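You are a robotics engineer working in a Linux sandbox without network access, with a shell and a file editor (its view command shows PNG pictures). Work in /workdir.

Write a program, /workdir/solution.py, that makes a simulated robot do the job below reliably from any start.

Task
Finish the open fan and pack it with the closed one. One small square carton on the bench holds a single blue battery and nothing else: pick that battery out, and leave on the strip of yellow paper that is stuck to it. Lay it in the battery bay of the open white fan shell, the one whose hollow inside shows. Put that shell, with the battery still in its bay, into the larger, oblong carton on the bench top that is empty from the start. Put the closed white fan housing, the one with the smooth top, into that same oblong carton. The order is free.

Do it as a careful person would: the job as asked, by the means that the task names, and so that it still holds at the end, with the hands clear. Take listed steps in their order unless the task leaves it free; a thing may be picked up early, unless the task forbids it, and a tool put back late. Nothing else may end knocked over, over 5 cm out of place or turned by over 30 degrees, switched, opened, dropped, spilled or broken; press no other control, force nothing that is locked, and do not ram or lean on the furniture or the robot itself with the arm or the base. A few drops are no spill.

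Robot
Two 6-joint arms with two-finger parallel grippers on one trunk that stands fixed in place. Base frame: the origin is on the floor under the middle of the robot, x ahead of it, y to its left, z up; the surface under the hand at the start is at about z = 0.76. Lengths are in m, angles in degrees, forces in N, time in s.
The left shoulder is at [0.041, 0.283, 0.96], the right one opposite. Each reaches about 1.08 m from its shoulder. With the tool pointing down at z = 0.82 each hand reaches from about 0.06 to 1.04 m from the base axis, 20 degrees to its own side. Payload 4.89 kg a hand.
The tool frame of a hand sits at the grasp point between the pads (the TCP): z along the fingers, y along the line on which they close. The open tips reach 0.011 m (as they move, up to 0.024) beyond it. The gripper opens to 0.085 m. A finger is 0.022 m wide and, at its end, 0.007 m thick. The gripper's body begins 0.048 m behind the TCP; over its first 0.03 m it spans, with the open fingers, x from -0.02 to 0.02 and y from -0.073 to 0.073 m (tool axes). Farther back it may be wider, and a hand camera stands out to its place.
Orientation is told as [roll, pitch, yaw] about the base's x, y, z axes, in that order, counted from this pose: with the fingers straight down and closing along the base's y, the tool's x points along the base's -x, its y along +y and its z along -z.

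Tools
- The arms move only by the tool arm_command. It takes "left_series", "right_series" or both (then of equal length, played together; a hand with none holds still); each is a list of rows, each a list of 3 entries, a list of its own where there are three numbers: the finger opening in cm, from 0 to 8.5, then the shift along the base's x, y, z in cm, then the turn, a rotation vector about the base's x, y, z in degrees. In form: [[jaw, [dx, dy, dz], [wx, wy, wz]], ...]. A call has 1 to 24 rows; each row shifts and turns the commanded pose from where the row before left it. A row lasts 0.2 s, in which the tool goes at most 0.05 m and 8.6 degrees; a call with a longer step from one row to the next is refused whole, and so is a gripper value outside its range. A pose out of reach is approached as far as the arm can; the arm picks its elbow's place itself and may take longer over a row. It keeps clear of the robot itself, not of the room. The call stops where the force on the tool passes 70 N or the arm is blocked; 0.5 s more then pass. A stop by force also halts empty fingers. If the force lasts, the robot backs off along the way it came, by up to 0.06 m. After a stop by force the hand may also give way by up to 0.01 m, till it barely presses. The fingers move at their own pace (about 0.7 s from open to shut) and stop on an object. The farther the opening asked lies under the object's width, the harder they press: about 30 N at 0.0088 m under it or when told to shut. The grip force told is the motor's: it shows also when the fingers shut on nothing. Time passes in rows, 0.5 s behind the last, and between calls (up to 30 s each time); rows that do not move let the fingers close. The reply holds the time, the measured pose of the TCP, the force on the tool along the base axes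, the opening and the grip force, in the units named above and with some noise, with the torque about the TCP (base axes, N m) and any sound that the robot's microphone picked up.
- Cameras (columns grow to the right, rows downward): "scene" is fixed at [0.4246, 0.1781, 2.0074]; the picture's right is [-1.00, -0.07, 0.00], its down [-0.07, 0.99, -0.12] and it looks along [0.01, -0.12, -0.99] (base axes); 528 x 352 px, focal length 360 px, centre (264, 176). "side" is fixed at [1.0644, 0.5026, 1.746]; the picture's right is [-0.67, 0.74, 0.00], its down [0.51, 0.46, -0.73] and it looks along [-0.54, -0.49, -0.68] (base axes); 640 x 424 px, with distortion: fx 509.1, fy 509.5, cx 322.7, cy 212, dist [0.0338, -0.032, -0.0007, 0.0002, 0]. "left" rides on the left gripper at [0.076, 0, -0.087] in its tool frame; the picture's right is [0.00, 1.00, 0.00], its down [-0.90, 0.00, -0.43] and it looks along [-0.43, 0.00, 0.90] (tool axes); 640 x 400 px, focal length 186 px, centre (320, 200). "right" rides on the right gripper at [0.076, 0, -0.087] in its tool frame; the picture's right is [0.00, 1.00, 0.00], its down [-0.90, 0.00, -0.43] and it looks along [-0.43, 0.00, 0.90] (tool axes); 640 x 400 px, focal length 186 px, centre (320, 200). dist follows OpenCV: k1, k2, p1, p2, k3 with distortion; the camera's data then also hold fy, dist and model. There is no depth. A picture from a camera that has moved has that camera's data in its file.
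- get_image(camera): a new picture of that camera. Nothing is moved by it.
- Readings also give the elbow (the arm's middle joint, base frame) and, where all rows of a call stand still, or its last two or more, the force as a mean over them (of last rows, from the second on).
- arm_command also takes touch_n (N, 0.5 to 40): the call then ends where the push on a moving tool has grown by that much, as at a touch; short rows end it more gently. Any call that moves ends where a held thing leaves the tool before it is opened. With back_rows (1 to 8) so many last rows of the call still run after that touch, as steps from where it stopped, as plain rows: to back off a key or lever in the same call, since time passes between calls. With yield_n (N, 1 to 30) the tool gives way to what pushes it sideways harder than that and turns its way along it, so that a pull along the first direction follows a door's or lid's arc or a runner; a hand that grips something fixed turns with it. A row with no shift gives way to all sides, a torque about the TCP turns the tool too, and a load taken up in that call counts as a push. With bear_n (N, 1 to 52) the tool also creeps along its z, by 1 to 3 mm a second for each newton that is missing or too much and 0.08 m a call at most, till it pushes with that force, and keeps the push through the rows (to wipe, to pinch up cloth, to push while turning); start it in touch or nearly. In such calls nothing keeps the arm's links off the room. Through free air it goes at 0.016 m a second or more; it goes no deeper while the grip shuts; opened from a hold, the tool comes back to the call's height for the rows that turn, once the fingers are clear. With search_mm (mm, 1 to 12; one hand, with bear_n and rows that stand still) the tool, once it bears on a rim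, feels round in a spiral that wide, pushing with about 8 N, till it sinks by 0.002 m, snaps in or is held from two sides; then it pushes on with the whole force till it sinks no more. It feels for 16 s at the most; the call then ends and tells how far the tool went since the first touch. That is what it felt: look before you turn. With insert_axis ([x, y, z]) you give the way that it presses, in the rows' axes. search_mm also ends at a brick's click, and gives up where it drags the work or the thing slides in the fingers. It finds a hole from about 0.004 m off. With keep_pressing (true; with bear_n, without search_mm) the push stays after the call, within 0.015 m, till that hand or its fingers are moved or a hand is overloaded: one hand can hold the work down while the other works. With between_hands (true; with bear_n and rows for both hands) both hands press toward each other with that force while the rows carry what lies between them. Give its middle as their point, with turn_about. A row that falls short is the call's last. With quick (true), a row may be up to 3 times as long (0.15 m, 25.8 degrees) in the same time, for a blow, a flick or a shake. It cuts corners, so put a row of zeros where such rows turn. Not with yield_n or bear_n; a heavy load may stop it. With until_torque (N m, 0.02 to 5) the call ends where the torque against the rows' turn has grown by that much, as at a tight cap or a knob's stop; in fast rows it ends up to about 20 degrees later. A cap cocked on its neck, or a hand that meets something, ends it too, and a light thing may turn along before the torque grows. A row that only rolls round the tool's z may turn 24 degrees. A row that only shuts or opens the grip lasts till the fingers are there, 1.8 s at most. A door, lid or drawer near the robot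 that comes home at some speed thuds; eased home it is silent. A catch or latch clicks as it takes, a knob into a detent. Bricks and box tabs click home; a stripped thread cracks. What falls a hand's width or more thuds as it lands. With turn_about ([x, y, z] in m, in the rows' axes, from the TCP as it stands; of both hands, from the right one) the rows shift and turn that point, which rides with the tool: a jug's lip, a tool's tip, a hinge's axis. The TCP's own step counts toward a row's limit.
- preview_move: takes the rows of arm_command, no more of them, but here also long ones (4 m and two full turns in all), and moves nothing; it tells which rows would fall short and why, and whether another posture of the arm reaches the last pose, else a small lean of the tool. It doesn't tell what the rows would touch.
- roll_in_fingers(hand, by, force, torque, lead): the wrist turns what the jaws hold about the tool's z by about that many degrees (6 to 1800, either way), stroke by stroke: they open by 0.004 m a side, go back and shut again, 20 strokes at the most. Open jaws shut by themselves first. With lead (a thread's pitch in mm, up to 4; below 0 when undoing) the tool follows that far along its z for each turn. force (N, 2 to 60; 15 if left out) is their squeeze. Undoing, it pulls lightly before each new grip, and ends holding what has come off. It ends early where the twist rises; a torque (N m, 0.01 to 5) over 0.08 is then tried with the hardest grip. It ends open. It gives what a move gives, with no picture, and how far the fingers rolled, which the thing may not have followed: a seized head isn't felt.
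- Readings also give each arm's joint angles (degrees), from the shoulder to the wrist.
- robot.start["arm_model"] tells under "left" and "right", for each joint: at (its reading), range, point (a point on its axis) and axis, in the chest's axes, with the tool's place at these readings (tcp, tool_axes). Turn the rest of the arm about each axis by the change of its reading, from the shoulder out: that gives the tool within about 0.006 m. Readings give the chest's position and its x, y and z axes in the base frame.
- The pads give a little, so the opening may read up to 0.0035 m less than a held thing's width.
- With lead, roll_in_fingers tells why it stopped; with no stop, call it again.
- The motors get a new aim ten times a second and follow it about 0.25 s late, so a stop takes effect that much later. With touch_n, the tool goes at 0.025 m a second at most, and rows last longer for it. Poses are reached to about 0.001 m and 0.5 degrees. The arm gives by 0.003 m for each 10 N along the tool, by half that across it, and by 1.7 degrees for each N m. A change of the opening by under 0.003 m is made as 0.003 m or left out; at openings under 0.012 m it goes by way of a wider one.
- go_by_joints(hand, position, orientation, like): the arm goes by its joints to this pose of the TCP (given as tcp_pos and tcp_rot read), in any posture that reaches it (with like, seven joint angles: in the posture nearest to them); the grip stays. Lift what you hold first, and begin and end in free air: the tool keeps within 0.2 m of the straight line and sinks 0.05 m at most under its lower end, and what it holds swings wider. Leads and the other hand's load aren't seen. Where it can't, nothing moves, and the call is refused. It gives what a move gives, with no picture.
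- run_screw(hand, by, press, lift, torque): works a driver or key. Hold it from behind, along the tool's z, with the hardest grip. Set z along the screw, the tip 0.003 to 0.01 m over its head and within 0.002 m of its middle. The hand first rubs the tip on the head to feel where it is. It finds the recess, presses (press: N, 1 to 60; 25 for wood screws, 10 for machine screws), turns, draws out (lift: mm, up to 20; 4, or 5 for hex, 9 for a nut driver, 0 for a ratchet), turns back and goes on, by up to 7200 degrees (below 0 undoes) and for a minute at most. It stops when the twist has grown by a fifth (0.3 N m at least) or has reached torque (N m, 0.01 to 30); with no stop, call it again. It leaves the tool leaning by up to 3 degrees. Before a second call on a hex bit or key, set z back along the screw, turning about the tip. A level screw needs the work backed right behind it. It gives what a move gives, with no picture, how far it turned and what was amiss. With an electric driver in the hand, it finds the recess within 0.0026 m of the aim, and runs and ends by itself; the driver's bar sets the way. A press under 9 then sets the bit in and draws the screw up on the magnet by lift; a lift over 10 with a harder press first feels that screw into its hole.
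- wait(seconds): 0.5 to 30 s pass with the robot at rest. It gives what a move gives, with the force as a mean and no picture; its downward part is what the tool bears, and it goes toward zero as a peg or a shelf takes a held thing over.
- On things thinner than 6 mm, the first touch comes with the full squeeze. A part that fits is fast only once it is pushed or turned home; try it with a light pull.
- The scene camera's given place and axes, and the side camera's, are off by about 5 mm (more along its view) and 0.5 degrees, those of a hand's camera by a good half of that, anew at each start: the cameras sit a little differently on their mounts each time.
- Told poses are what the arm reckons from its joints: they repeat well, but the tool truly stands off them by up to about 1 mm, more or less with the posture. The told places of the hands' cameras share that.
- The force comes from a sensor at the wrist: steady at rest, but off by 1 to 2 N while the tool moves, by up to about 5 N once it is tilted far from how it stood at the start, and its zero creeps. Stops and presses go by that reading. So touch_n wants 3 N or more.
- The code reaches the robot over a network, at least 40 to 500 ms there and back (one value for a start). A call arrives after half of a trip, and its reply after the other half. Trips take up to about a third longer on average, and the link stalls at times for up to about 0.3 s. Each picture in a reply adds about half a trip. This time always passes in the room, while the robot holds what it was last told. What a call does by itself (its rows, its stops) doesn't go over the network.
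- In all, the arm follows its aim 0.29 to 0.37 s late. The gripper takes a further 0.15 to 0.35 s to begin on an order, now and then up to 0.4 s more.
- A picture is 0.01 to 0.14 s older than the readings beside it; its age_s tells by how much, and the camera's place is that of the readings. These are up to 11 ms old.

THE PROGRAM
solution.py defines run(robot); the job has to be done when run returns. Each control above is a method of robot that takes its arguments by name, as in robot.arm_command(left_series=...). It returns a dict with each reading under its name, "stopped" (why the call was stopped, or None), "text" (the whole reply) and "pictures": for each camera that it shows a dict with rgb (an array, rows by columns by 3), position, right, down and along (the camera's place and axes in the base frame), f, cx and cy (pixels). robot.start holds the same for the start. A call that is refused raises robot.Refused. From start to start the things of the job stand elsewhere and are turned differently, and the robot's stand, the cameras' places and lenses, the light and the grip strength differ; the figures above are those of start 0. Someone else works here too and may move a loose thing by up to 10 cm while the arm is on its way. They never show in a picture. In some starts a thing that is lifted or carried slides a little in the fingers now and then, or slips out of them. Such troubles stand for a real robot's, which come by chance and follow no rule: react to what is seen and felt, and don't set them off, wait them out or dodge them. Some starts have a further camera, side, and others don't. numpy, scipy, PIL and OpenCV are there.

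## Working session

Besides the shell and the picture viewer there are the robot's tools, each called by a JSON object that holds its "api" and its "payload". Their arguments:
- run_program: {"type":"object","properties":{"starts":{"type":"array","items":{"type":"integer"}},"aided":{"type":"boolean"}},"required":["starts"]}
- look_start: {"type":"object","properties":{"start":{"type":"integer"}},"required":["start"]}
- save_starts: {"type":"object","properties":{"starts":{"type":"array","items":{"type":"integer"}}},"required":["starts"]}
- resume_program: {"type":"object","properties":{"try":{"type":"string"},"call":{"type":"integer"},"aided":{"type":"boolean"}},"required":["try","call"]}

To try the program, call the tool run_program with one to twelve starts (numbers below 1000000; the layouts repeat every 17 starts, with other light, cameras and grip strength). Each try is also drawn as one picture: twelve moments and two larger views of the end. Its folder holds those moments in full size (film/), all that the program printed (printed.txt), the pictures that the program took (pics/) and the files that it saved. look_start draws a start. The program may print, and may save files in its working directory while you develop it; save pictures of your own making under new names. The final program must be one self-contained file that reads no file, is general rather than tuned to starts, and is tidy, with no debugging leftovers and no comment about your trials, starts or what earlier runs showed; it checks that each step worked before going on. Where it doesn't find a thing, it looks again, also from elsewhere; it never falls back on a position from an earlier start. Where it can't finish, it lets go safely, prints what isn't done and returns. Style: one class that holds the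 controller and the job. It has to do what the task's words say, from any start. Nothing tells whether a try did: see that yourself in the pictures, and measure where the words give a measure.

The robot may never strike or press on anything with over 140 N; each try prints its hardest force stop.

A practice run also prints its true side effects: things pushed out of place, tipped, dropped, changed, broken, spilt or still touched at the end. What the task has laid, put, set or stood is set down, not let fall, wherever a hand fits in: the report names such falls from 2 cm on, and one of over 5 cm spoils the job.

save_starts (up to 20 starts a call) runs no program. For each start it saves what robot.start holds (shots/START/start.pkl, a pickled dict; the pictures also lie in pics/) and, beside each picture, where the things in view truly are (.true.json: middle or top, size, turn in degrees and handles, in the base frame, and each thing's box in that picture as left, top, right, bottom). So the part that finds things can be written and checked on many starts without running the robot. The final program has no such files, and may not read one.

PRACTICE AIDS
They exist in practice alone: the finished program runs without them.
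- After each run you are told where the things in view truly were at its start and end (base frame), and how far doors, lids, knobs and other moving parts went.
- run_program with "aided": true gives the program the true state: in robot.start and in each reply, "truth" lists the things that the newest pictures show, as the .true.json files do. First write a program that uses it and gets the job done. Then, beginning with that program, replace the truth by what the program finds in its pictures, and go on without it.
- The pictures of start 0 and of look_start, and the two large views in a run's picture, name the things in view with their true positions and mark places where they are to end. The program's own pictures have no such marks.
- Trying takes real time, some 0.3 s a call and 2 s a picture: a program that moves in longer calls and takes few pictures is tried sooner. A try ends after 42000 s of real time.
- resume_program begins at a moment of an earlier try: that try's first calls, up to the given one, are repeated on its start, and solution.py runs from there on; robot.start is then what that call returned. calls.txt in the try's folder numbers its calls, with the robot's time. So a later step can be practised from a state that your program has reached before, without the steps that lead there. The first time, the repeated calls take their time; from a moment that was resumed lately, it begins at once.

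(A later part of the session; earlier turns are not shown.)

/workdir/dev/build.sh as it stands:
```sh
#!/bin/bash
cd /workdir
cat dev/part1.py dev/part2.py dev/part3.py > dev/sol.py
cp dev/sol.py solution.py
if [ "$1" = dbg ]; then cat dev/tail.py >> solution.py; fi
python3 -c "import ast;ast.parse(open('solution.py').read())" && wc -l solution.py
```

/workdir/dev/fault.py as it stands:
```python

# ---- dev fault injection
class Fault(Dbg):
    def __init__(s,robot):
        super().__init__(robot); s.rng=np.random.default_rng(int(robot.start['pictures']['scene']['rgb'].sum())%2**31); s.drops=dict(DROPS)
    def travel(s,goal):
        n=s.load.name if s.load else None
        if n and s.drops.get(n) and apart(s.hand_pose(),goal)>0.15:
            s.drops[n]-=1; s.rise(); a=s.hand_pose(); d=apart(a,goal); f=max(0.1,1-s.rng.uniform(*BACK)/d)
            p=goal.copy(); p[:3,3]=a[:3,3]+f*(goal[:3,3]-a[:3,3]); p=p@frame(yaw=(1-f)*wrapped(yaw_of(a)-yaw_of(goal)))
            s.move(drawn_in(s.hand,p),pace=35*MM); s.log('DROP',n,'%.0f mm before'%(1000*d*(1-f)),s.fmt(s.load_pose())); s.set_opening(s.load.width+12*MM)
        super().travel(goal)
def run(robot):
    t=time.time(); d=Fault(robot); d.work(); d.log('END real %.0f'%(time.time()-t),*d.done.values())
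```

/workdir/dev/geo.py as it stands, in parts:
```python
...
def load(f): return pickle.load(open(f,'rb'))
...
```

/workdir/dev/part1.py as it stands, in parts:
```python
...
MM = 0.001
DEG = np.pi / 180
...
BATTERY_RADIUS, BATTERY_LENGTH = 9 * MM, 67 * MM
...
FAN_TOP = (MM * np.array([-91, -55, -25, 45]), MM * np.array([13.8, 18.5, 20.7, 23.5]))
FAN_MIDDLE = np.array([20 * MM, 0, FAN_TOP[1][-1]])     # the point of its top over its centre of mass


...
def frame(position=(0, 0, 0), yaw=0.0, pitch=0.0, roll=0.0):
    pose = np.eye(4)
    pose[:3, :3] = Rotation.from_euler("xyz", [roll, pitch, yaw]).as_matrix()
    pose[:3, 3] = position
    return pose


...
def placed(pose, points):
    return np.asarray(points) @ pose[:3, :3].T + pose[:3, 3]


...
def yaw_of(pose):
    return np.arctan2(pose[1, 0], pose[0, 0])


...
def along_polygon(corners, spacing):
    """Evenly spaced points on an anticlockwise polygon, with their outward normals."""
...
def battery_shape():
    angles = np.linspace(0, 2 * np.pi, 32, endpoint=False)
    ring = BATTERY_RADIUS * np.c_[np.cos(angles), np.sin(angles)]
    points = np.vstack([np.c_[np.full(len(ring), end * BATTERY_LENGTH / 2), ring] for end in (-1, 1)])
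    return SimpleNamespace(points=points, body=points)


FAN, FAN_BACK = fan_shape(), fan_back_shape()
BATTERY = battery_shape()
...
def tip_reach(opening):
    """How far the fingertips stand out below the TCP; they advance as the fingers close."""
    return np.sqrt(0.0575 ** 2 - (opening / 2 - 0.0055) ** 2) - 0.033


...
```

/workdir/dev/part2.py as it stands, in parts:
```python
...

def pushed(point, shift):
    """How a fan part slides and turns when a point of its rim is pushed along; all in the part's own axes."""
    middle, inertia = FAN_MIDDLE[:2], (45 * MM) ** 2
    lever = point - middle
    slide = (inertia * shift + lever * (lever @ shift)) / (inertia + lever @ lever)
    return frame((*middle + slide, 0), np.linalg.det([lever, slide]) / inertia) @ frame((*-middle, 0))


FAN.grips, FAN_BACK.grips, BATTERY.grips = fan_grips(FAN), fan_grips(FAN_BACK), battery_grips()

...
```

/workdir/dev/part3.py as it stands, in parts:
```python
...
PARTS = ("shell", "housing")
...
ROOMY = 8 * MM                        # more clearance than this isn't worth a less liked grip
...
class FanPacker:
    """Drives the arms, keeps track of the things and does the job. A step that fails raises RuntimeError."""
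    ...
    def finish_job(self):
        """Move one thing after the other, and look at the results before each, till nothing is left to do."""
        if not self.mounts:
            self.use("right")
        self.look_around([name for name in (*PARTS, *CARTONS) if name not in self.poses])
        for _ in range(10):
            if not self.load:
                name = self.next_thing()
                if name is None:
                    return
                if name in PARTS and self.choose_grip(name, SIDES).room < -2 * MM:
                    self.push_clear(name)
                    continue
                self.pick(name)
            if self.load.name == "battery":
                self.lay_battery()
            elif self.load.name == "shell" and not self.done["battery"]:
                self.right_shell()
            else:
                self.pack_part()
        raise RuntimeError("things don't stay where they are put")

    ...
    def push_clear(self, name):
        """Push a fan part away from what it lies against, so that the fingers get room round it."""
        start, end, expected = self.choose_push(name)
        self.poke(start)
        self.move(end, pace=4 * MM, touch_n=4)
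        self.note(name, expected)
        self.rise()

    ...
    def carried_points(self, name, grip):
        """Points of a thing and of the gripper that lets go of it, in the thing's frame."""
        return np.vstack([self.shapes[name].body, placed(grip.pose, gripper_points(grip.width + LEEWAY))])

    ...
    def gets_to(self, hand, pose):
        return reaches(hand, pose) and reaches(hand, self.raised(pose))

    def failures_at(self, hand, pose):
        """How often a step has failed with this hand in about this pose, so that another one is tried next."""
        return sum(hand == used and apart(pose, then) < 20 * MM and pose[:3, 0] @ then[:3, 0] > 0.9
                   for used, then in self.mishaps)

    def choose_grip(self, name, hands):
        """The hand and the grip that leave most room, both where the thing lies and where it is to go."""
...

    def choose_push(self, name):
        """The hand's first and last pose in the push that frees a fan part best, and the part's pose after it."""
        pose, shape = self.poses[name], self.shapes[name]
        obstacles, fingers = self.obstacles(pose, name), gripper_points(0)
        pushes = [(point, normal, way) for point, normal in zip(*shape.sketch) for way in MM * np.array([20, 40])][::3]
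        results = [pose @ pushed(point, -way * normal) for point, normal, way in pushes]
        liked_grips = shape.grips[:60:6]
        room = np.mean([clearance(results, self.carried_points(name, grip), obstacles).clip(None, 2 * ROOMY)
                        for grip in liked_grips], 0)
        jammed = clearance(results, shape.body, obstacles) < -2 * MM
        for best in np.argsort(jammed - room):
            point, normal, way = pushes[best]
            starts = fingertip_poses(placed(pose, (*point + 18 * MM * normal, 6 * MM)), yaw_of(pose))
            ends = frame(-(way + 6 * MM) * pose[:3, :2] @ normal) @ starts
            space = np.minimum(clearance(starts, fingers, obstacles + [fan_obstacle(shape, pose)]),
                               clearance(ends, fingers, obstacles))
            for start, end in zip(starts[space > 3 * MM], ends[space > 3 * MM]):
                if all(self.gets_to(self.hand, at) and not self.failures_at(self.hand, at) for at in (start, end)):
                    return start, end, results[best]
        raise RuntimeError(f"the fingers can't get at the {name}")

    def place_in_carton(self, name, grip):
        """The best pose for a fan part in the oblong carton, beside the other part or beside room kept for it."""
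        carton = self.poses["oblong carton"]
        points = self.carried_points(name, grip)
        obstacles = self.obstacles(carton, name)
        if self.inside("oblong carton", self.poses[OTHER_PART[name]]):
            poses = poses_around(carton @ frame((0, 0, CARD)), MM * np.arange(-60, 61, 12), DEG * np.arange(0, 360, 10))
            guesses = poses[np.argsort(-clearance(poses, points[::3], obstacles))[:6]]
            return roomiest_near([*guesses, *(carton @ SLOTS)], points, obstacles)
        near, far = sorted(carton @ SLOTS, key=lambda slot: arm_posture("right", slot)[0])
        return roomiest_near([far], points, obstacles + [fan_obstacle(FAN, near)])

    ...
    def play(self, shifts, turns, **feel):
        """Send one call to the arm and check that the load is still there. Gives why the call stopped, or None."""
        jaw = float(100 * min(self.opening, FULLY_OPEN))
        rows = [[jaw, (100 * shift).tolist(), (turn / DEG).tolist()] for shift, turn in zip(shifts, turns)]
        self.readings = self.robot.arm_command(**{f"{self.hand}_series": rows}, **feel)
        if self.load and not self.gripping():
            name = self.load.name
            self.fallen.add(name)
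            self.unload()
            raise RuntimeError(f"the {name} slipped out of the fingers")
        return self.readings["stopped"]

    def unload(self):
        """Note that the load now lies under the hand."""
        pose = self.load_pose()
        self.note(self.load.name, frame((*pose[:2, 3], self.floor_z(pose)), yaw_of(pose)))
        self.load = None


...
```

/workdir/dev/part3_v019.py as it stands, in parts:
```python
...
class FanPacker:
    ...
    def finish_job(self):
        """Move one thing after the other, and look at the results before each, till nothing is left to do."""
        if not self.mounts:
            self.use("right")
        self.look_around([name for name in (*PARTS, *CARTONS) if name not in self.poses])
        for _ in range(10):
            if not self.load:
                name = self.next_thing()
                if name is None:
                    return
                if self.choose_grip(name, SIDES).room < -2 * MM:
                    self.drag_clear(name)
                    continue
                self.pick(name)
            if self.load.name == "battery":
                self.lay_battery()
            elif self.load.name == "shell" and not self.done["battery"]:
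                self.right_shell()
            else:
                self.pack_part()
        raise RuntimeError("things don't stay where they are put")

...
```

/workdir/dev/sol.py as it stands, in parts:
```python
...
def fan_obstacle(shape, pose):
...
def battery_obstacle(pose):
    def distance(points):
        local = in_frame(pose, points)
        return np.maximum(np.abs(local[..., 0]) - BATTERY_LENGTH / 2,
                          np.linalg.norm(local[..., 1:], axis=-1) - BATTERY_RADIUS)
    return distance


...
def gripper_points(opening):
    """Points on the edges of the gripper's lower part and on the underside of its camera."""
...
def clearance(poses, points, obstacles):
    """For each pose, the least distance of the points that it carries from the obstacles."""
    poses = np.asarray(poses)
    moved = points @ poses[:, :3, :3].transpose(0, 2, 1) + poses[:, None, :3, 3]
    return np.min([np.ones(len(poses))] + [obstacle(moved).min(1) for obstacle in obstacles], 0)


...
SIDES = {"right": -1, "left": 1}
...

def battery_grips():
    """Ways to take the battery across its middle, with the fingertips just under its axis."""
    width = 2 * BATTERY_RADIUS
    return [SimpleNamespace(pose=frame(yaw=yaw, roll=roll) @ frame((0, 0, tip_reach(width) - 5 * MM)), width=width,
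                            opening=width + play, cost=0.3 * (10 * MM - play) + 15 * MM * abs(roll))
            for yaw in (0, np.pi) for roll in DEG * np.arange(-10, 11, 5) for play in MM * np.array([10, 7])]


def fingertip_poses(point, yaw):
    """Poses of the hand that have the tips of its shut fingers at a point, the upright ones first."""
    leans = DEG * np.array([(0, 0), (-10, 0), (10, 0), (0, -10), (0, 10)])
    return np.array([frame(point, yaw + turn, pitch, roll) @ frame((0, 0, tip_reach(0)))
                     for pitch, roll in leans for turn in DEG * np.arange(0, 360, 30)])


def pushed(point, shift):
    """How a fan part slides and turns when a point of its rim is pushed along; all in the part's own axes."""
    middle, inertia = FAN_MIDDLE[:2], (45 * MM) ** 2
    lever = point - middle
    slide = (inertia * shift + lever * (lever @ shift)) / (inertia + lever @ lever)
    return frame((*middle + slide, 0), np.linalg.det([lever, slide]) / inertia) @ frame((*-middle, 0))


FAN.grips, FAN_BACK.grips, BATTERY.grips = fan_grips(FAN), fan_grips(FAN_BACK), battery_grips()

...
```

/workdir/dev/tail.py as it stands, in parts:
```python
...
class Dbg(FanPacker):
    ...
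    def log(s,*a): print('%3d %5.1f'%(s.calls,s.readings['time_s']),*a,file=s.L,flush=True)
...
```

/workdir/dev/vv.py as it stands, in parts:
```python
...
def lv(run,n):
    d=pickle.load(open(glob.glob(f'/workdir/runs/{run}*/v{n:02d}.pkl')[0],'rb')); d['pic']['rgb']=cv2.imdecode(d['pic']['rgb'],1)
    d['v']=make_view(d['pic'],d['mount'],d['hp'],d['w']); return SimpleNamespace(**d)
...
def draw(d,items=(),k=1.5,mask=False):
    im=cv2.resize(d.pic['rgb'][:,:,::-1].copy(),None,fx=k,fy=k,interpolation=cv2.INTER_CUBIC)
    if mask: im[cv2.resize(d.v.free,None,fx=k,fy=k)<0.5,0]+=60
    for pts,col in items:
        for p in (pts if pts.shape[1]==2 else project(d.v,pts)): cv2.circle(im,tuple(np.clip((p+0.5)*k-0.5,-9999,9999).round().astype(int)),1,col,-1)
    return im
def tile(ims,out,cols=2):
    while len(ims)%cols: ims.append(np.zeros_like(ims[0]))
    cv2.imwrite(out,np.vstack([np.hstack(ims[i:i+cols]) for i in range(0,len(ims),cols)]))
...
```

```bash
cd /workdir/dev; for s in 22 104; do echo == $s; sed -n '/DROP/,$p' ../runs/024_start$s/log.txt | grep -v -E "spot oblong|seated|JAW" | cut -c1-170 | head -$([ $s = 22 ] && echo 18 || echo 32); done; for s in 20 24 28 103; do echo == $s; sed -n '/DROP/,$p' ../runs/024_start$s/log.txt | grep -E "DROP|FLIP|PUSH|HOLD|SETB|spot shell" | cut -c1-130 | head -5; done
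```

```text
== 22
 47  99.7 DROP shell 139 mm before [468.3 -4.8 861.0 | -9.2 4.4 -27.3]
 48 101.6 STOP  [450.5 9.4 891.8 | 9.2 7.4 154.6] [-0.8, -0.5, -0.6] 0.0588 0.1
 48 101.6 SETBACK the shell slipped out of the fingers
 50 105.6 LOOK 16 right [428.5 141.1 969.7 | 0.2 0.0 71.4]
 52 110.2 LOOK 17 right [504.0 -23.8 889.9 | 0.3 0.1 -27.2]
 52 110.2    spot shell NO
 54 115.6 LOOK 18 right [467.9 -5.2 1100.1 | -0.3 0.1 0.0]
 54 115.6    spot shell NO
 56 123.7 LOOK 19 right [460.1 -219.4 1100.1 | 0.2 -0.3 -0.1]
 56 123.7    spot shell NO
 58 133.1 LOOK 20 right [460.6 160.1 1100.0 | 0.1 0.0 -0.1]
 58 133.1    spot shell NO
 60 144.1 LOOK 21 right [779.7 -350.3 1100.6 | -0.2 0.3 -0.0]
 60 144.1    spot shell NO
 62 153.6 LOOK 22 right [760.1 -49.7 1100.1 | 0.1 0.1 -0.1]
 62 153.6    spot shell NO
 64 164.9 LOOK 23 right [719.7 -621.2 1099.7 | 0.0 -0.1 0.0]
 64 164.9    spot shell NO
== 104
 42  91.1 DROP shell 42 mm before [439.6 287.9 863.0 | -0.1 0.0 -7.0]
 43  93.3 STOP  [448.6 287.0 889.9 | -0.1 0.0 -7.0] [0.4, -0.1, -0.3] 0.0645 0.0
 43  93.3 SETBACK the shell slipped out of the fingers
 45  96.7 LOOK 14 right [435.8 305.7 970.2 | -0.0 -0.4 51.6]
 47 100.5 LOOK 15 right [478.8 282.9 889.7 | -0.2 0.1 -6.9]
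 47 100.5    spot shell/BACK [438.3 305.7 764.0 | 0.0 0.0 28.9] ERR(-0.5 -2.0 2.0 -0.1) tilt 177
 47 100.5 GRIP shell right [10.0 0.0 22.7 | 0.0 0.0 0.0] open 72 w 51.9 room 23.5
 50 109.5 LOOK 16 right [447.1 310.4 815.4 | 0.0 0.1 28.7]
 50 109.5    confirmed shell [437.9 305.7 764.0 | 0.0 0.0 28.8] ERR(-0.8 -1.9 2.0 -0.2) tilt 177
 51 112.2 HOLD shell [10.0 0.0 22.7 | 0.0 0.0 0.0] [52.7, 57.2, 0.0, 57.2, 114.7, 89.7, 24.0] others [[586.0, -124.0]]
 53 116.8 FLIP
 55 121.4 LOOK 17 right [500.4 -0.5 1099.4 | 89.8 -0.3 45.2] load [-10.0 0.0 -22.7 | 0.0 0.0 0.0] SAME ERR(-2.0 16.3 7.3 1.2) tilt 90
 57 131.2 HOLD shell [50.0 0.0 25.9 | 0.0 0.0 0.0] [13.3, 21.5, 0.0, 134.0, 245.6, 58.5, 89.7] others [[586.0, -124.0]]
 61 143.5 flipped [13.3, 21.5, 0.0, 134.0, 245.6, 58.5, 89.7]
 63 148.3 LOOK 18 left [421.9 -12.2 999.7 | 0.0 0.0 -0.1] load [-45.5 -3.5 -27.7 | -0.0 1.1 -0.9]  ERR(2.3 -4.4 -1.0 -0.0) tilt 2
 63 148.3    spot battery [410.6 366.9 774.0 | 0.0 0.0 22.7] ERR(0.3 -8.8 1.0 0.7) tilt 75
 63 148.3 PLACE [-242.5 -185.2 0.0 | 0.0 0.0 128.1] room 31.5 reach True goal [377.1 -16.2 788.6 | -0.0 -1.1 -179.2]
 67 165.3 STOP stopped in row 9 (left hand): TOUCH [377.5 -15.9 788.2 | 0.0 -0.8 -179.4] [0.5, 0.4, 0.2] 0.0549 39.0
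 72 175.7 LOOK 19 left [431.9 -66.4 890.4 | -0.2 -0.2 -80.5]
 74 180.4 LOOK 20 left [477.8 -12.0 889.7 | 0.0 0.1 0.0]
 76 185.0 LOOK 21 left [432.5 42.0 890.1 | 0.0 0.0 79.3]
 76 185.0    mount [ 2.5 -0.9 -1.2] [0.24 0.14 0.05] ERR(-0.7 0.4 0.0 -0.3) tilt 0
 78 191.4 LOOK 22 left [438.4 283.4 970.3 | 0.1 -0.2 -38.1]
 80 195.0 LOOK 23 left [465.3 -17.8 889.7 | 0.1 0.4 -0.2]
 80 195.0    spot shell [425.4 -17.1 760.0 | 0.0 0.0 179.8] ERR(-0.5 0.4 0.0 -0.2) tilt 0
 82 199.2 LOOK 24 left [465.8 390.5 894.3 | -0.1 -0.3 22.6]
 82 199.2    spot battery [405.8 372.7 774.0 | 0.0 0.0 22.4] ERR(-2.0 -1.7 1.0 0.4) tilt 75
 82 199.2 GRIP battery left [0.0 -3.4 19.1 | 10.0 0.0 0.0] open 28 w 18.0 room -6.7
 82 199.2 SETBACK there is no room for the fingers round the battery
 84 203.2 LOOK 25 left [436.9 284.4 970.1 | 0.1 0.2 -37.9]
 86 206.9 LOOK 26 left [465.2 -17.2 889.1 | 0.0 0.1 -0.1]
 86 206.9    spot shell [425.3 -17.4 760.0 | 0.0 0.0 179.8] ERR(-0.4 0.7 0.0 -0.2) tilt 0
== 20
 42  76.4 DROP shell 147 mm before [445.5 39.7 862.2 | -0.1 -0.2 -20.2]
 43  78.3 SETBACK the shell slipped out of the fingers
 47  87.8    spot shell [428.9 35.0 760.0 | 0.0 0.0 -10.2] ERR(1.1 -1.7 0.0 -0.2) tilt 0
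 54 106.8 PUSHED [427.1 35.8 887.3 | -0.1 0.0 79.8]
 56 110.9    spot shell [428.8 35.0 760.0 | 0.0 0.0 -10.3] ERR(0.9 -1.7 0.0 -0.3) tilt 0
== 24
 46  93.9 DROP shell 81 mm before [368.4 133.0 862.6 | 0.3 -0.4 9.1]
 47  95.8 SETBACK the shell slipped out of the fingers
 51 102.2    spot shell/BACK [328.3 186.7 764.0 | 0.0 0.0 45.1] ERR(-0.2 1.2 -1.0 -0.9) tilt 178
 53 105.5    spot shell/BACK [328.0 185.7 764.0 | 0.0 0.0 45.7] ERR(-1.2 0.7 -1.0 -0.3) tilt 178
 57 113.4 HOLD shell [10.0 0.0 22.7 | 0.0 0.0 0.0] [54.5, 38.9, 0.0, 93.0, 131.8, 90.2, 8.8] others [[585.0, -169.0]]
== 28
 44  82.3 DROP shell 90 mm before [346.1 139.5 862.8 | 0.2 -0.2 52.3]
 45  84.3 SETBACK the shell slipped out of the fingers
 49  87.2    spot shell [360.1 153.3 804.1 | 3.5 24.4 52.5] ERR(-5.6 1.0 4.1 0.5) tilt 25
 53  94.9 HOLD shell [10.0 0.0 26.7 | 0.0 0.0 0.0] [49.5, 46.3, 0.0, 69.2, 90.8, 87.7, -2.7] others [[581.0, -170.0]]
 67 121.8    spot shell [419.0 -61.0 760.0 | 0.0 0.0 -0.1] ERR(-1.1 -0.7 0.0 -0.1) tilt 0
== 103
 42  74.6 DROP shell 205 mm before [431.1 47.3 862.9 | 0.3 -0.2 7.8]
 43  76.5 SETBACK the shell slipped out of the fingers
 47  80.6    spot shell [436.4 44.4 760.0 | 0.0 0.0 6.8] ERR(0.0 0.6 0.0 -0.2) tilt 0
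 47  80.6 PUSH [373.8 69.7 790.2 | 0.0 0.0 36.8] -> [396.5 29.7 790.2 | 0.0 0.0 36.8] part [436.4 44.4 760.0 | 0.0 0.0 6.8] -> [46
 57 101.4    spot shell [450.3 22.2 760.0 | 0.0 0.0 25.5] ERR(0.5 1.0 0.0 -0.5) tilt 0
```

```bash
cd /workdir/dev; python3 - <<'E'
from vv import *
a=lv('024_start22',17); print(a.truth.get('fan shell')); b=lv('024_start22',18); c=lv('024_start104',24); d=lv('024_start104',22)
tile([draw(x,k=1.1) for x in (a,b,c,d)],'t1.png',2)
E
```

```text
{'name': 'fan shell', 'centre': [0.462, -0.015, 0.787], 'size': [0.195, 0.067, 0.026], 'yaw': -20.0, 'tilt': 64, 'foot_top_z': [0.745, 0.828]}
```

View /workdir/dev/t1.png

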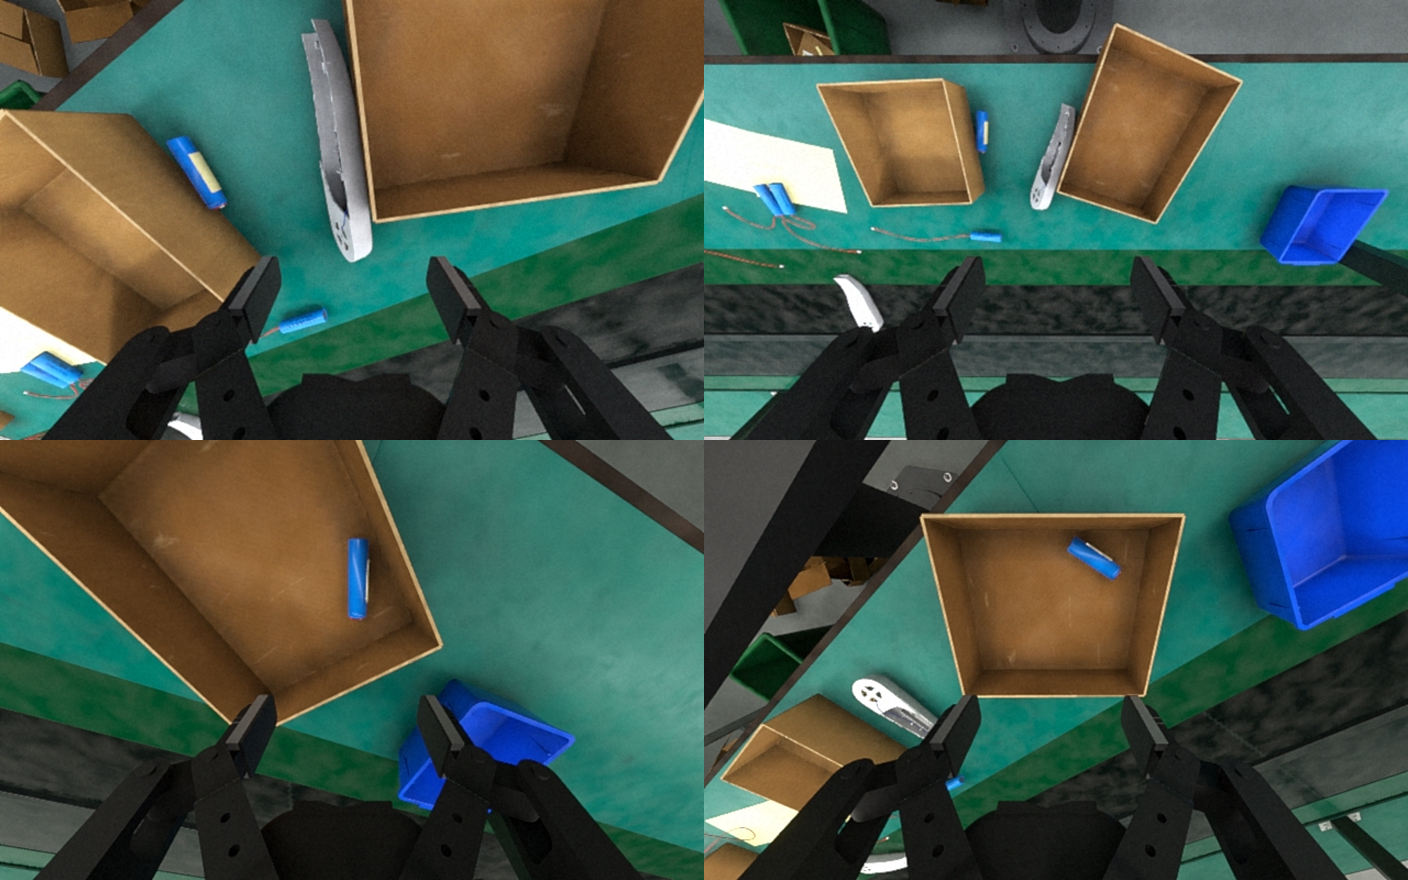

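```bash
cd /workdir/dev; python3 - <<'E'
def rep(s,a,b):
    assert s.count(a)==1,(a,s.count(a)); return s.replace(a,b)
s=open('part1.py').read()
s=rep(s,'''FAN_MIDDLE = np.array([20 * MM, 0, FAN_TOP[1][-1]])     # the point of its top over its centre of mass
''','')
s=rep(s,'''    return SimpleNamespace(points=points, body=points)
''','''    outline = np.vstack([ring[17:], ring[:1], ring[1:16]]) if False else None
    return SimpleNamespace(points=points, body=points)
''') if False else s
s=rep(s,'''    return SimpleNamespace(points=points, body=points)
''','''    rounded = ring + np.outer(np.sign(ring[:, 0]), [BATTERY_LENGTH / 2 - BATTERY_RADIUS, 0])
    return SimpleNamespace(points=points, body=points, sketch=along_polygon(rounded, 2 * MM))
''')
open('part1.py','w').write(s)
s=open('part2.py').read()
a=s.index('def battery_grips():'); b=s.index('def fingertip_poses')
s=s[:a]+'''def battery_grips():
    """Ways to take the battery across its middle, with the fingertips just under its axis and off the floor."""
    width = 2 * BATTERY_RADIUS
    grips = []
    for yaw, roll, play in itertools.product((0, np.pi), DEG * np.arange(-20, 21, 5), MM * np.array([10, 7])):
        depth = MM * min(5, 8 - 0.3 * abs(roll) / DEG)
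        grips.append(SimpleNamespace(pose=frame(yaw=yaw, roll=roll) @ frame((0, 0, tip_reach(width) - depth)),
                                     width=width, opening=width + play,
                                     cost=0.3 * (10 * MM - play) + 15 * MM * abs(roll) + (5 * MM - depth)))
    return sorted(grips, key=lambda grip: grip.cost)


'''+s[b:]
a=s.index('def pushed('); b=s.index('FAN.grips, FAN_BACK.grips')
s=s[:a]+'''def pushed(outline, point, shift):
    """How a thing slides and turns when a point of its outline is pushed along; all in its own axes."""
    middle, inertia = outline.mean(0), 0.55 * outline.var(0).sum()
    lever = point - middle
    slide = (inertia * shift + lever * (lever @ shift)) / (inertia + lever @ lever)
    return frame((*middle + slide, 0), np.linalg.det([lever, slide]) / inertia) @ frame((*-middle, 0))


'''+s[b:]
open('part2.py','w').write(s)
s=open('part3.py').read()
s=rep(s,'if name in PARTS and self.choose_grip(name, SIDES).room','if self.choose_grip(name, SIDES).room')
s=rep(s,'"""Push a fan part away from what','"""Push a thing away from what')
a=s.index('    def choose_push(self, name):'); b=s.index('    def place_in_carton(self, name, grip):')
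s=s[:a]+'''    def choose_push(self, name):
        """The hand's first and last pose in the push that frees a thing best, and the thing's pose after it."""
        pose, shape = self.poses[name], self.shapes[name]
        obstacles, fingers = self.obstacles(pose, name), gripper_points(0)
        itself = battery_obstacle(pose) if name == "battery" else fan_obstacle(shape, pose)
        pushes = [(point, normal, way) for point, normal in zip(*shape.sketch) for way in MM * np.array([20, 40])][::3]
        results = [pose @ pushed(shape.sketch[0], point, -way * normal) for point, normal, way in pushes]
        room = np.mean([clearance(results, self.carried_points(name, grip), obstacles).clip(None, 2 * ROOMY)
                        for grip in shape.grips[:60:6]], 0)
        jammed = clearance(results, shape.body, obstacles) < -2 * MM
        for best in np.argsort(jammed - room):
            point, normal, way = pushes[best]
            tips = placed(pose, (*point + 18 * MM * normal, shape.body[:, 2].min() + 6 * MM))
            starts = fingertip_poses(tips, yaw_of(pose))
            ends = frame(-(way + 6 * MM) * pose[:3, :2] @ normal) @ starts
            free = np.minimum(clearance(starts, fingers, [*obstacles, itself]), clearance(ends, fingers, obstacles))
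            for start, end in zip(starts[free > 3 * MM], ends[free > 3 * MM]):
                if all(self.gets_to(self.hand, at) and not self.failures_at(self.hand, at) for at in (start, end)):
                    return start, end, results[best]
        raise RuntimeError(f"the fingers can't get at the {name}")

'''+s[b:]
s=rep(s,'''            self.fallen.add(name)
            self.unload()
''','''            self.fallen.add(name)
            self.unload()
            self.done["battery"] &= name != "shell"
''')
open('part3.py','w').write(s)
E
./build.sh; grep -n "def battery_shape" -A8 part1.py; cat > t_push2.py <<'E'
import time,sys,types
exec(open('sol.py').read())
rng=np.random.default_rng(0)
P=FanPacker(types.SimpleNamespace(start={})); P.hand='right'; P.opening=0
c=frame((0.45,0.25,.76),0.4)
base={'oblong carton':c,'square carton':frame((.385,-.205,.76)),'shell':frame((.42,-.01,.76)),'housing':frame((.8,-.4,.76))}
P.poses=dict(base,battery=frame((.401,-.24,.774))); P.poses['square carton']=frame((.385,-.205,.76),2*DEG)
g=P.choose_grip('battery',SIDES); print('regular',g.room,Rotation.from_matrix(g.grip.pose[:3,:3]).as_euler('xyz',degrees=True),g.grip.opening)
n=0;tot=0;ok=0
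for k in range(400):
    P.poses=dict(base); h=c@frame((rng.uniform(-.12,.12),rng.uniform(-.1,.1),.014),rng.uniform(0,6.28)); P.poses['battery']=h
    gap=clearance([h],BATTERY.body,P.obstacles(h,'battery'))[0]
    if gap<0: continue
    tot+=1; r=[P.choose_grip('battery',SIDES).room]
    if r[0]>-0.002: continue
    n+=1
    while r[-1]<-0.002 and len(r)<6:
        try: a,b,e=P.choose_push('battery')
        except RuntimeError as x: r.append(-1); break
        P.poses['battery']=e; r.append(P.choose_grip('battery',SIDES).room)
    ok+=r[-1]>-0.002
    if n<14: print('gap %.0f'%(gap*1000),np.round(np.array(r)*1000),flush=True)
print(tot,n,ok)
E
timeout 400 python3 t_push2.py
```

```text
1237 solution.py
136:def battery_shape():
137-    angles = np.linspace(0, 2 * np.pi, 32, endpoint=False)
138-    ring = BATTERY_RADIUS * np.c_[np.cos(angles), np.sin(angles)]
139-    points = np.vstack([np.c_[np.full(len(ring), end * BATTERY_LENGTH / 2), ring] for end in (-1, 1)])
140-    rounded = ring + np.outer(np.sign(ring[:, 0]), [BATTERY_LENGTH / 2 - BATTERY_RADIUS, 0])
141-    return SimpleNamespace(points=points, body=points, sketch=along_polygon(rounded, 2 * MM))
142-
143-
144-FAN, FAN_BACK = fan_shape(), fan_back_shape()
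regular 0.007594683040989664 [-5.  0.  0.] 0.025
gap 3 [   -3.    -6. -1000.]
gap 0 [   -5.   -13. -1000.]
gap 7 [   -2.    -6.    -9. -1000.]
gap 1 [   -8.   -18. -1000.]
gap 3 [   -8.   -17. -1000.]
gap 2 [   -4.    -9. -1000.]
gap 8 [   -4.    -4.    -4.    -9. -1000.]
gap 4 [   -6.   -15.   -24. -1000.]
gap 0 [   -7.   -19. -1000.]
gap 1 [   -4.   -10.   -17. -1000.]
gap 2 [  -12.    -4.    -9. -1000.]
gap 6 [   -3.    -6.    -9.   -13.   -21. -1000.]
gap 1 [   -6.    -8.   -18. -1000.]
207 14 1
```

```bash
cd /workdir/dev; python3 - <<'E'
def rep(s,a,b):
    assert s.count(a)==1,(a,s.count(a)); return s.replace(a,b)
s=open('part1.py').read()
s=rep(s,'''    rounded = ring + np.outer(np.sign(ring[:, 0]), [BATTERY_LENGTH / 2 - BATTERY_RADIUS, 0])
    return SimpleNamespace(points=points, body=points, sketch=along_polygon(rounded, 2 * MM))
''','''    return SimpleNamespace(points=points, body=points)
''')
open('part1.py','w').write(s)
s=open('part2.py').read()
a=s.index('def pushed('); b=s.index('FAN.grips, FAN_BACK.grips')
s=s[:a]+'''def pushed(point, shift):
    """How a fan part slides and turns when a point of its rim is pushed along; all in the part's own axes."""
    middle, inertia = np.array([20 * MM, 0]), (45 * MM) ** 2
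    lever = point - middle
    slide = (inertia * shift + lever * (lever @ shift)) / (inertia + lever @ lever)
    return frame((*middle + slide, 0), np.linalg.det([lever, slide]) / inertia) @ frame((*-middle, 0))


'''+s[b:]
open('part2.py','w').write(s)
s=open('part3.py').read()
s=rep(s,'if self.choose_grip(name, SIDES).room < -2','if name in PARTS and self.choose_grip(name, SIDES).room < -2')
s=rep(s,'"""Push a thing away from what','"""Push a fan part away from what')
a=s.index('    def choose_push(self, name):'); b=s.index('    def place_in_carton(self, name, grip):')
s=s[:a]+'''    def choose_push(self, name):
        """The hand's first and last pose in the push that frees a fan part best, and the part's pose after it."""
        pose, shape = self.poses[name], self.shapes[name]
        obstacles, fingers = self.obstacles(pose, name), gripper_points(0)
        pushes = [(point, normal, way) for point, normal in zip(*shape.sketch) for way in MM * np.array([20, 40])][::3]
        results = [pose @ pushed(point, -way * normal) for point, normal, way in pushes]
        room = np.mean([clearance(results, self.carried_points(name, grip), obstacles).clip(None, 2 * ROOMY)
                        for grip in shape.grips[:60:6]], 0)
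        unjammed = np.flatnonzero(clearance(results, shape.body, obstacles) > -2 * MM)
        for best in unjammed[np.argsort(-room[unjammed])]:
            point, normal, way = pushes[best]
            starts = fingertip_poses(placed(pose, (*point + 18 * MM * normal, 6 * MM)), yaw_of(pose))
            ends = frame(-(way + 6 * MM) * pose[:3, :2] @ normal) @ starts
            space = np.minimum(clearance(starts, fingers, [*obstacles, fan_obstacle(shape, pose)]),
                               clearance(ends, fingers, obstacles))
            for start, end in zip(starts[space > 3 * MM], ends[space > 3 * MM]):
                if all(self.gets_to(self.hand, at) and not self.failures_at(self.hand, at) for at in (start, end)):
                    return start, end, results[best]
        raise RuntimeError(f"the fingers can't get at the {name}")

'''+s[b:]
open('part3.py','w').write(s)
E
./build.sh dbg; cat fault.py >> ../solution.py; echo "DROPS={'shell':1}; BACK=(0.02,0.22)" >> ../solution.py
```

```text
1310 solution.py
```

{"api": "run_program", "payload": {"starts": [104,25,27,106], "aided": true}}

```text
start 104: the program ran to its end; ended at 362 s after 150 calls; force stops 0; side effects: none; picture: runs/025_start104/film.png
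truly, at the start (base frame, m): taped coiled-lead battery middle [0.402, -0.24, 0.774], turned 0.0 degrees; battery bay top [0.421, -0.01, 0.762], turned 0.0 degrees; fan shell middle [0.428, -0.016, 0.773], turned 0.0 degrees; torn carton middle [0.425, 0.295, 0.797], turned 142.0 degrees; closed fan housing middle [0.695, -0.521, 0.772], turned -116.0 degrees; battery lead middle [0.589, -0.269, 0.763]; small carton middle [0.385, -0.205, 0.798], turned -88.0 degrees; fan wheel middle [0.497, -0.01, 0.772], turned to 0.0 degrees (shut 0.0, open 360.0); battery middle [0.585, -0.12, 0.769], turned -96.0 degrees; release sheet middle [0.44, -0.503, 0.76], its own corners [[0.392, -0.4, 0.76], [0.352, -0.575, 0.761], [0.488, -0.606, 0.762], [0.528, -0.431, 0.76]], 100% lying open; battery middle [0.491, -0.543, 0.769], turned -5.0 degrees; battery lead middle [0.584, -0.537, 0.762]; battery middle [0.494, -0.572, 0.769], turned 6.0 degrees
truly, at the end (base frame, m): taped coiled-lead battery middle [0.433, 0.336, 0.775], turned 172.0 degrees; battery bay top [0.438, 0.334, 0.766], turned -8.0 degrees; fan shell middle [0.444, 0.327, 0.777], turned -8.0 degrees; torn carton middle [0.425, 0.296, 0.797], turned 142.0 degrees; closed fan housing middle [0.402, 0.264, 0.777], turned 172.0 degrees
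truly, parts that move: fan wheel turns from 0 (shut) to 360 (open) degrees: 0 at the start, -14.1 to 0.9 on the way, 0.9 at the end; fan wheel turns from 0 (shut) to 360 (open) degrees: 0 at the start, 0 to 0 on the way, 0 at the end; fan wheel turns from 0 (shut) to 360 (open) degrees: 0 at the start, 0 to 0 on the way, 0 at the end; fan wheel turns from 0 (shut) to 360 (open) degrees: 1.7 at the start, 1.7 to 1.7 on the way, 1.7 at the end; fan wheel turns from 0 (shut) to 360 (open) degrees: -11.9 at the start, -11.9 to -11.9 on the way, -11.9 at the end; fan wheel turns from 0 (shut) to 360 (open) degrees: 1.7 at the start, 1.7 to 1.7 on the way, 1.7 at the end; fan wheel turns from 0 (shut) to 360 (open) degrees: 1.7 at the start, 1.7 to 1.7 on the way, 1.7 at the end; fan wheel turns from 0 (shut) to 360 (open) degrees: 1.7 at the start, 1.7 to 1.7 on the way, 1.7 at the end
Setback: the shell slipped out of the fingers.
Done: the fan is finished and packed.

start 25: the program ran to its end; ended at 373 s after 161 calls; force stops 0; side effects: none; picture: runs/025_start25/film.png
truly, at the start (base frame, m): taped coiled-lead battery middle [0.402, -0.24, 0.774], turned 0.0 degrees; battery bay top [0.421, -0.01, 0.762], turned 0.0 degrees; fan shell middle [0.428, -0.016, 0.773], turned 0.0 degrees; torn carton middle [0.398, 0.179, 0.797], turned 178.0 degrees; closed fan housing middle [0.814, -0.51, 0.772], turned 29.0 degrees; battery middle [0.491, -0.543, 0.769], turned -5.0 degrees; battery lead middle [0.584, -0.537, 0.762]; release sheet middle [0.44, -0.503, 0.76], its own corners [[0.392, -0.4, 0.76], [0.352, -0.575, 0.761], [0.488, -0.606, 0.762], [0.528, -0.431, 0.76]], 100% lying open; battery lead middle [0.589, -0.269, 0.763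]; battery middle [0.494, -0.572, 0.769], turned 6.0 degrees; fan wheel middle [0.497, -0.01, 0.772], turned to 0.0 degrees (shut 0.0, open 360.0); battery lead middle [0.546, -0.633, 0.762]; small carton middle [0.385, -0.205, 0.798], turned -88.0 degrees; battery middle [0.585, -0.12, 0.769], turned -96.0 degrees; release sheet middle [0.393, -0.662, 0.76], its own corners [[0.358, -0.547, 0.76], [0.299, -0.738, 0.76], [0.428, -0.777, 0.76], [0.487, -0.586, 0.76]], 100% lying open
truly, at the end (base frame, m): taped coiled-lead battery middle [0.382, 0.213, 0.775], turned -152.0 degrees; battery bay top [0.387, 0.218, 0.766], turned 28.0 degrees; fan shell middle [0.396, 0.216, 0.777], turned 28.0 degrees; torn carton middle [0.398, 0.179, 0.797], turned 178.0 degrees; closed fan housing middle [0.399, 0.142, 0.777], turned -152.0 degrees
truly, parts that move: fan wheel turns from 0 (shut) to 360 (open) degrees: 0 at the start, -0.2 to 5.9 on the way, -0.2 at the end; fan wheel turns from 0 (shut) to 360 (open) degrees: -0.8 at the start, -0.8 to -0.8 on the way, -0.8 at the end; fan wheel turns from 0 (shut) to 360 (open) degrees: 4.2 at the start, 4.2 to 4.2 on the way, 4.2 at the end; fan wheel turns from 0 (shut) to 360 (open) degrees: -0.8 at the start, -0.8 to -0.8 on the way, -0.8 at the end; fan wheel turns from 0 (shut) to 360 (open) degrees: -0.8 at the start, -0.8 to -0.8 on the way, -0.8 at the end; fan wheel turns from 0 (shut) to 360 (open) degrees: -0.8 at the start, -0.8 to -0.8 on the way, -0.8 at the end; fan wheel turns from 0 (shut) to 360 (open) degrees: -0.8 at the start, -0.8 to -0.8 on the way, -0.8 at the end
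Setback: the shell slipped out of the fingers.
Done: the fan is finished and packed.

start 27: the program ran to its end; ended at 188 s after 90 calls; force stops 0; side effects: none; picture: runs/025_start27/film.png
truly, at the start (base frame, m): taped coiled-lead battery middle [0.401, -0.29, 0.774], turned 0.0 degrees; battery bay top [0.42, -0.06, 0.762], turned 0.0 degrees; fan shell middle [0.427, -0.066, 0.773], turned 0.0 degrees; torn carton middle [0.437, 0.132, 0.797], turned 123.0 degrees; closed fan housing middle [0.8, -0.261, 0.772], turned -46.0 degrees; fan wheel middle [0.497, -0.06, 0.772], turned to 0.0 degrees (shut 0.0, open 360.0); battery lead middle [0.589, -0.319, 0.763]; battery lead middle [0.584, -0.587, 0.762]; battery middle [0.585, -0.17, 0.769], turned -96.0 degrees; battery middle [0.491, -0.593, 0.769], turned -5.0 degrees; battery middle [0.494, -0.622, 0.769], turned 6.0 degrees; fan wheel middle [0.852, -0.307, 0.77], turned to -0.0 degrees (shut 0.0, open 360.0); release sheet middle [0.44, -0.553, 0.76], its own corners [[0.392, -0.45, 0.76], [0.351, -0.625, 0.761], [0.488, -0.656, 0.762], [0.528, -0.481, 0.76]], 100% lying open; battery lead middle [0.545, -0.683, 0.762]
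truly, at the end (base frame, m): taped coiled-lead battery middle [0.459, 0.162, 0.776], turned -26.0 degrees; battery bay top [0.463, 0.163, 0.766], turned -26.0 degrees; fan shell middle [0.467, 0.155, 0.777], turned -26.0 degrees; torn carton middle [0.437, 0.132, 0.797], turned 123.0 degrees; closed fan housing middle [0.408, 0.109, 0.777], turned 153.0 degrees
truly, parts that move: fan wheel turns from 0 (shut) to 360 (open) degrees: 0 at the start, 0 to 0 on the way, 0 at the end; fan wheel turns from 0 (shut) to 360 (open) degrees: -0 at the start, -0 to -0 on the way, -0 at the end; fan wheel turns from 0 (shut) to 360 (open) degrees: -0 at the start, -4.9 to 0.3 on the way, 0.3 at the end; fan wheel turns from 0 (shut) to 360 (open) degrees: -0.6 at the start, -0.6 to -0.6 on the way, -0.6 at the end; fan wheel turns from 0 (shut) to 360 (open) degrees: -4.9 at the start, -4.9 to -4.9 on the way, -4.9 at the end; fan wheel turns from 0 (shut) to 360 (open) degrees: -1.4 at the start, -1.4 to -1.4 on the way, -1.4 at the end; fan wheel turns from 0 (shut) to 360 (open) degrees: -1.4 at the start, -1.4 to -1.4 on the way, -1.4 at the end; fan wheel turns from 0 (shut) to 360 (open) degrees: -1.4 at the start, -1.4 to -1.4 on the way, -1.4 at the end
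Setback: the shell slipped out of the fingers.
Done: the fan is finished and packed.

start 106: the program ran to its end; ended at 278 s after 130 calls; force stops 0; side effects: none; picture: runs/025_start106/film.png
truly, at the start (base frame, m): taped coiled-lead battery middle [0.401, -0.24, 0.774], turned 0.0 degrees; battery bay top [0.42, -0.01, 0.762], turned 0.0 degrees; fan shell middle [0.427, -0.016, 0.773], turned 0.0 degrees; torn carton middle [0.37, 0.349, 0.797], turned 72.0 degrees; closed fan housing middle [0.805, -0.166, 0.772], turned -3.0 degrees; battery lead middle [0.589, -0.269, 0.763]; battery middle [0.585, -0.12, 0.769], turned -96.0 degrees; small carton middle [0.385, -0.205, 0.798], turned -88.0 degrees; fan wheel middle [0.497, -0.01, 0.772], turned to 0.0 degrees (shut 0.0, open 360.0)
truly, at the end (base frame, m): taped coiled-lead battery middle [0.411, 0.351, 0.776], turned -81.0 degrees; battery bay top [0.411, 0.349, 0.766], turned -78.0 degrees; fan shell middle [0.407, 0.341, 0.777], turned -78.0 degrees; torn carton middle [0.37, 0.35, 0.797], turned 72.0 degrees; closed fan housing middle [0.335, 0.358, 0.777], turned 102.0 degrees
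truly, parts that move: fan wheel turns from 0 (shut) to 360 (open) degrees: 0 at the start, -0.1 to 58.2 on the way, 0.1 at the end; fan wheel turns from 0 (shut) to 360 (open) degrees: 0 at the start, 0 to 0 on the way, 0 at the end; fan wheel turns from 0 (shut) to 360 (open) degrees: -0 at the start, -0 to -0 on the way, -0 at the end; fan wheel turns from 0 (shut) to 360 (open) degrees: -0 at the start, -0 to -0 on the way, -0 at the end; fan wheel turns from 0 (shut) to 360 (open) degrees: 57.1 at the start, 57.1 to 57.1 on the way, 57.1 at the end; fan wheel turns from 0 (shut) to 360 (open) degrees: -0.1 at the start, -0.1 to -0.1 on the way, -0.1 at the end; fan wheel turns from 0 (shut) to 360 (open) degrees: -0.1 at the start, -0.1 to -0.1 on the way, -0.1 at the end; fan wheel turns from 0 (shut) to 360 (open) degrees: -0.1 at the start, -0.1 to -0.1 on the way, -0.1 at the end
Setback: the shell slipped out of the fingers.
Done: the fan is finished and packed.
```

```bash
cd /workdir/dev; for i in 1 2 3; do cp part$i.py part${i}_v025.py; done; ls ../runs/025_start25 | grep -v pkl; python3 - <<'E'
import glob,pickle,numpy as np,re
for r in sorted(glob.glob('/workdir/runs/01[12567]_*')+glob.glob('/workdir/runs/02[345]_*')):
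    out=None
    for f in sorted(glob.glob(r+'/v*.pkl'))[::-1][:5]:
        T=pickle.load(open(f,'rb'))['truth']; b=T.get('taped coiled-lead battery'); y=T.get('battery bay')
        if b and y:
            a=np.radians(y['yaw']); d=np.array(b['centre'][:2])-np.array((y.get('centre') or y.get('top'))[:2])
            out='along %5.1f across %4.1f yaw %4.0f z %.3f'%(1000*(d@[np.cos(a),np.sin(a)]),1000*(d@[-np.sin(a),np.cos(a)]),(b['yaw']-y['yaw']+90)%360-90,b['centre'][2]); break
    L=open(r+'/log.txt').read(); S=re.findall(r'seated True \[(\S+) ',L)
    print(r[14:].ljust(13),out,'seen',S[:1],S[-1:],'pushes',L.count('PUSHED'))
E
```

```text
calls.txt
film
film.png
log.txt
pics
printed.txt
solution.py
011_start1    along  -0.6 across -0.8 yaw   -1 z 0.776 seen ['-0.7'] ['-0.9'] pushes 0
011_start11   along  -1.2 across  0.7 yaw    0 z 0.776 seen ['-2.5'] ['-2.6'] pushes 0
011_start12   along  -2.2 across -0.5 yaw    0 z 0.776 seen ['-3.0'] ['-3.5'] pushes 0
011_start2    along  -2.3 across  1.7 yaw    1 z 0.776 seen ['-3.5'] ['-3.3'] pushes 0
011_start4    along  -1.2 across -0.8 yaw    0 z 0.776 seen ['-2.4'] ['-2.8'] pushes 0
011_start6    along  -8.5 across  0.8 yaw    0 z 0.776 seen ['-1.0'] ['-10.0'] pushes 0
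011_start7    along  -1.6 across -2.7 yaw    0 z 0.776 seen ['-1.6'] ['-1.7'] pushes 0
011_start9    along  -0.3 across -2.0 yaw    0 z 0.776 seen ['-1.2'] ['-1.9'] pushes 0
012_start101  along  -1.1 across  1.9 yaw    0 z 0.776 seen ['-2.9'] ['-2.7'] pushes 0
012_start102  along  -1.8 across -2.6 yaw    0 z 0.776 seen ['-2.6'] ['-3.5'] pushes 0
012_start103  along  -2.2 across  0.4 yaw    0 z 0.776 seen ['-2.2'] ['-2.2'] pushes 0
012_start104  along  -1.7 across -2.3 yaw    0 z 0.776 seen ['-2.7'] ['-2.8'] pushes 0
012_start105  along  -1.2 across -2.8 yaw    0 z 0.776 seen ['-2.2'] ['-2.8'] pushes 0
012_start106  along  -0.2 across -1.0 yaw    1 z 0.776 seen ['-1.1'] ['-1.5'] pushes 0
012_start107  along  -1.2 across -0.8 yaw    0 z 0.776 seen ['-2.2'] ['-3.0'] pushes 0
012_start108  along  -1.8 across -1.4 yaw   -1 z 0.776 seen ['-2.4'] ['-2.5'] pushes 0
012_start109  along  -4.3 across -1.0 yaw   -2 z 0.776 seen ['-0.4'] ['-4.7'] pushes 0
012_start14   along  -3.0 across  0.9 yaw    0 z 0.776 seen ['-2.5'] ['-4.4'] pushes 0
012_start15   along  -7.8 across -0.4 yaw    0 z 0.776 seen ['-2.7'] ['-10.5'] pushes 0
012_start16   along  -2.1 across  0.8 yaw    1 z 0.776 seen ['-2.9'] ['-3.0'] pushes 0
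015_start107  along   0.0 across  0.0 yaw   -1 z 0.776 seen ['-0.7'] ['-1.2'] pushes 0
015_start11   along  -2.2 across  0.4 yaw    0 z 0.776 seen ['-0.7'] ['-2.8'] pushes 0
015_start14   along  -1.0 across -1.0 yaw   -1 z 0.776 seen ['-2.0'] ['-2.0'] pushes 0
015_start15   along  -2.2 across -2.0 yaw    0 z 0.775 seen ['-1.9'] ['-3.2'] pushes 1
015_start6    along   0.4 across  3.1 yaw    0 z 0.776 seen ['-1.6'] ['-0.9'] pushes 1
015_start8    along   1.4 across  2.6 yaw    1 z 0.776 seen ['-0.2'] ['-0.4'] pushes 0
016_start102  along   1.2 across -1.6 yaw   -1 z 0.776 seen ['-0.2'] ['-0.9'] pushes 0
016_start103  along   1.6 across -1.2 yaw   -3 z 0.776 seen ['1.3'] ['1.1'] pushes 0
016_start104  along   0.4 across -3.0 yaw    0 z 0.776 seen ['-0.6'] ['-0.7'] pushes 0
016_start106  along  -2.0 across  0.4 yaw   -1 z 0.776 seen ['-10.5'] ['-3.4'] pushes 1
017_start102  along  -4.8 across  1.5 yaw  180 z 0.776 seen ['-4.5'] ['-4.4'] pushes 0
023_start103  along  -1.2 across -1.6 yaw    0 z 0.776 seen ['-1.9'] ['-1.9'] pushes 0
023_start104  along  -1.8 across -1.3 yaw   -1 z 0.776 seen ['-2.9'] ['-2.8'] pushes 0
024_start103  along  -3.6 across  0.1 yaw    1 z 0.776 seen ['-2.1'] ['-4.4'] pushes 0
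024_start104  along  18.0 across -391.0 yaw  202 z 0.773 seen ['-1.8'] ['-1.8'] pushes 0
024_start20   along  -4.1 across  0.6 yaw    2 z 0.776 seen ['-1.8'] ['-6.2'] pushes 1
024_start22   along   4.1 across -151.7 yaw   10 z 0.769 seen ['-1.5'] ['-1.5'] pushes 0
024_start24   along  -1.3 across  3.4 yaw    0 z 0.776 seen ['-1.9'] ['-2.7'] pushes 0
024_start28   along  -1.2 across  0.7 yaw   -2 z 0.776 seen ['-1.5'] ['-2.4'] pushes 3
025_start104  along  -5.2 across  1.3 yaw  180 z 0.775 seen ['-2.2'] ['-3.8'] pushes 0
025_start106  along  -2.0 across  0.4 yaw   -3 z 0.776 seen ['-2.0'] ['-2.8'] pushes 2
025_start25   along  -6.8 across -2.1 yaw  180 z 0.775 seen ['-2.7'] ['-4.8'] pushes 1
025_start27   along  -3.2 across -2.7 yaw    0 z 0.776 seen ['-2.2'] ['-5.4'] pushes 0
```

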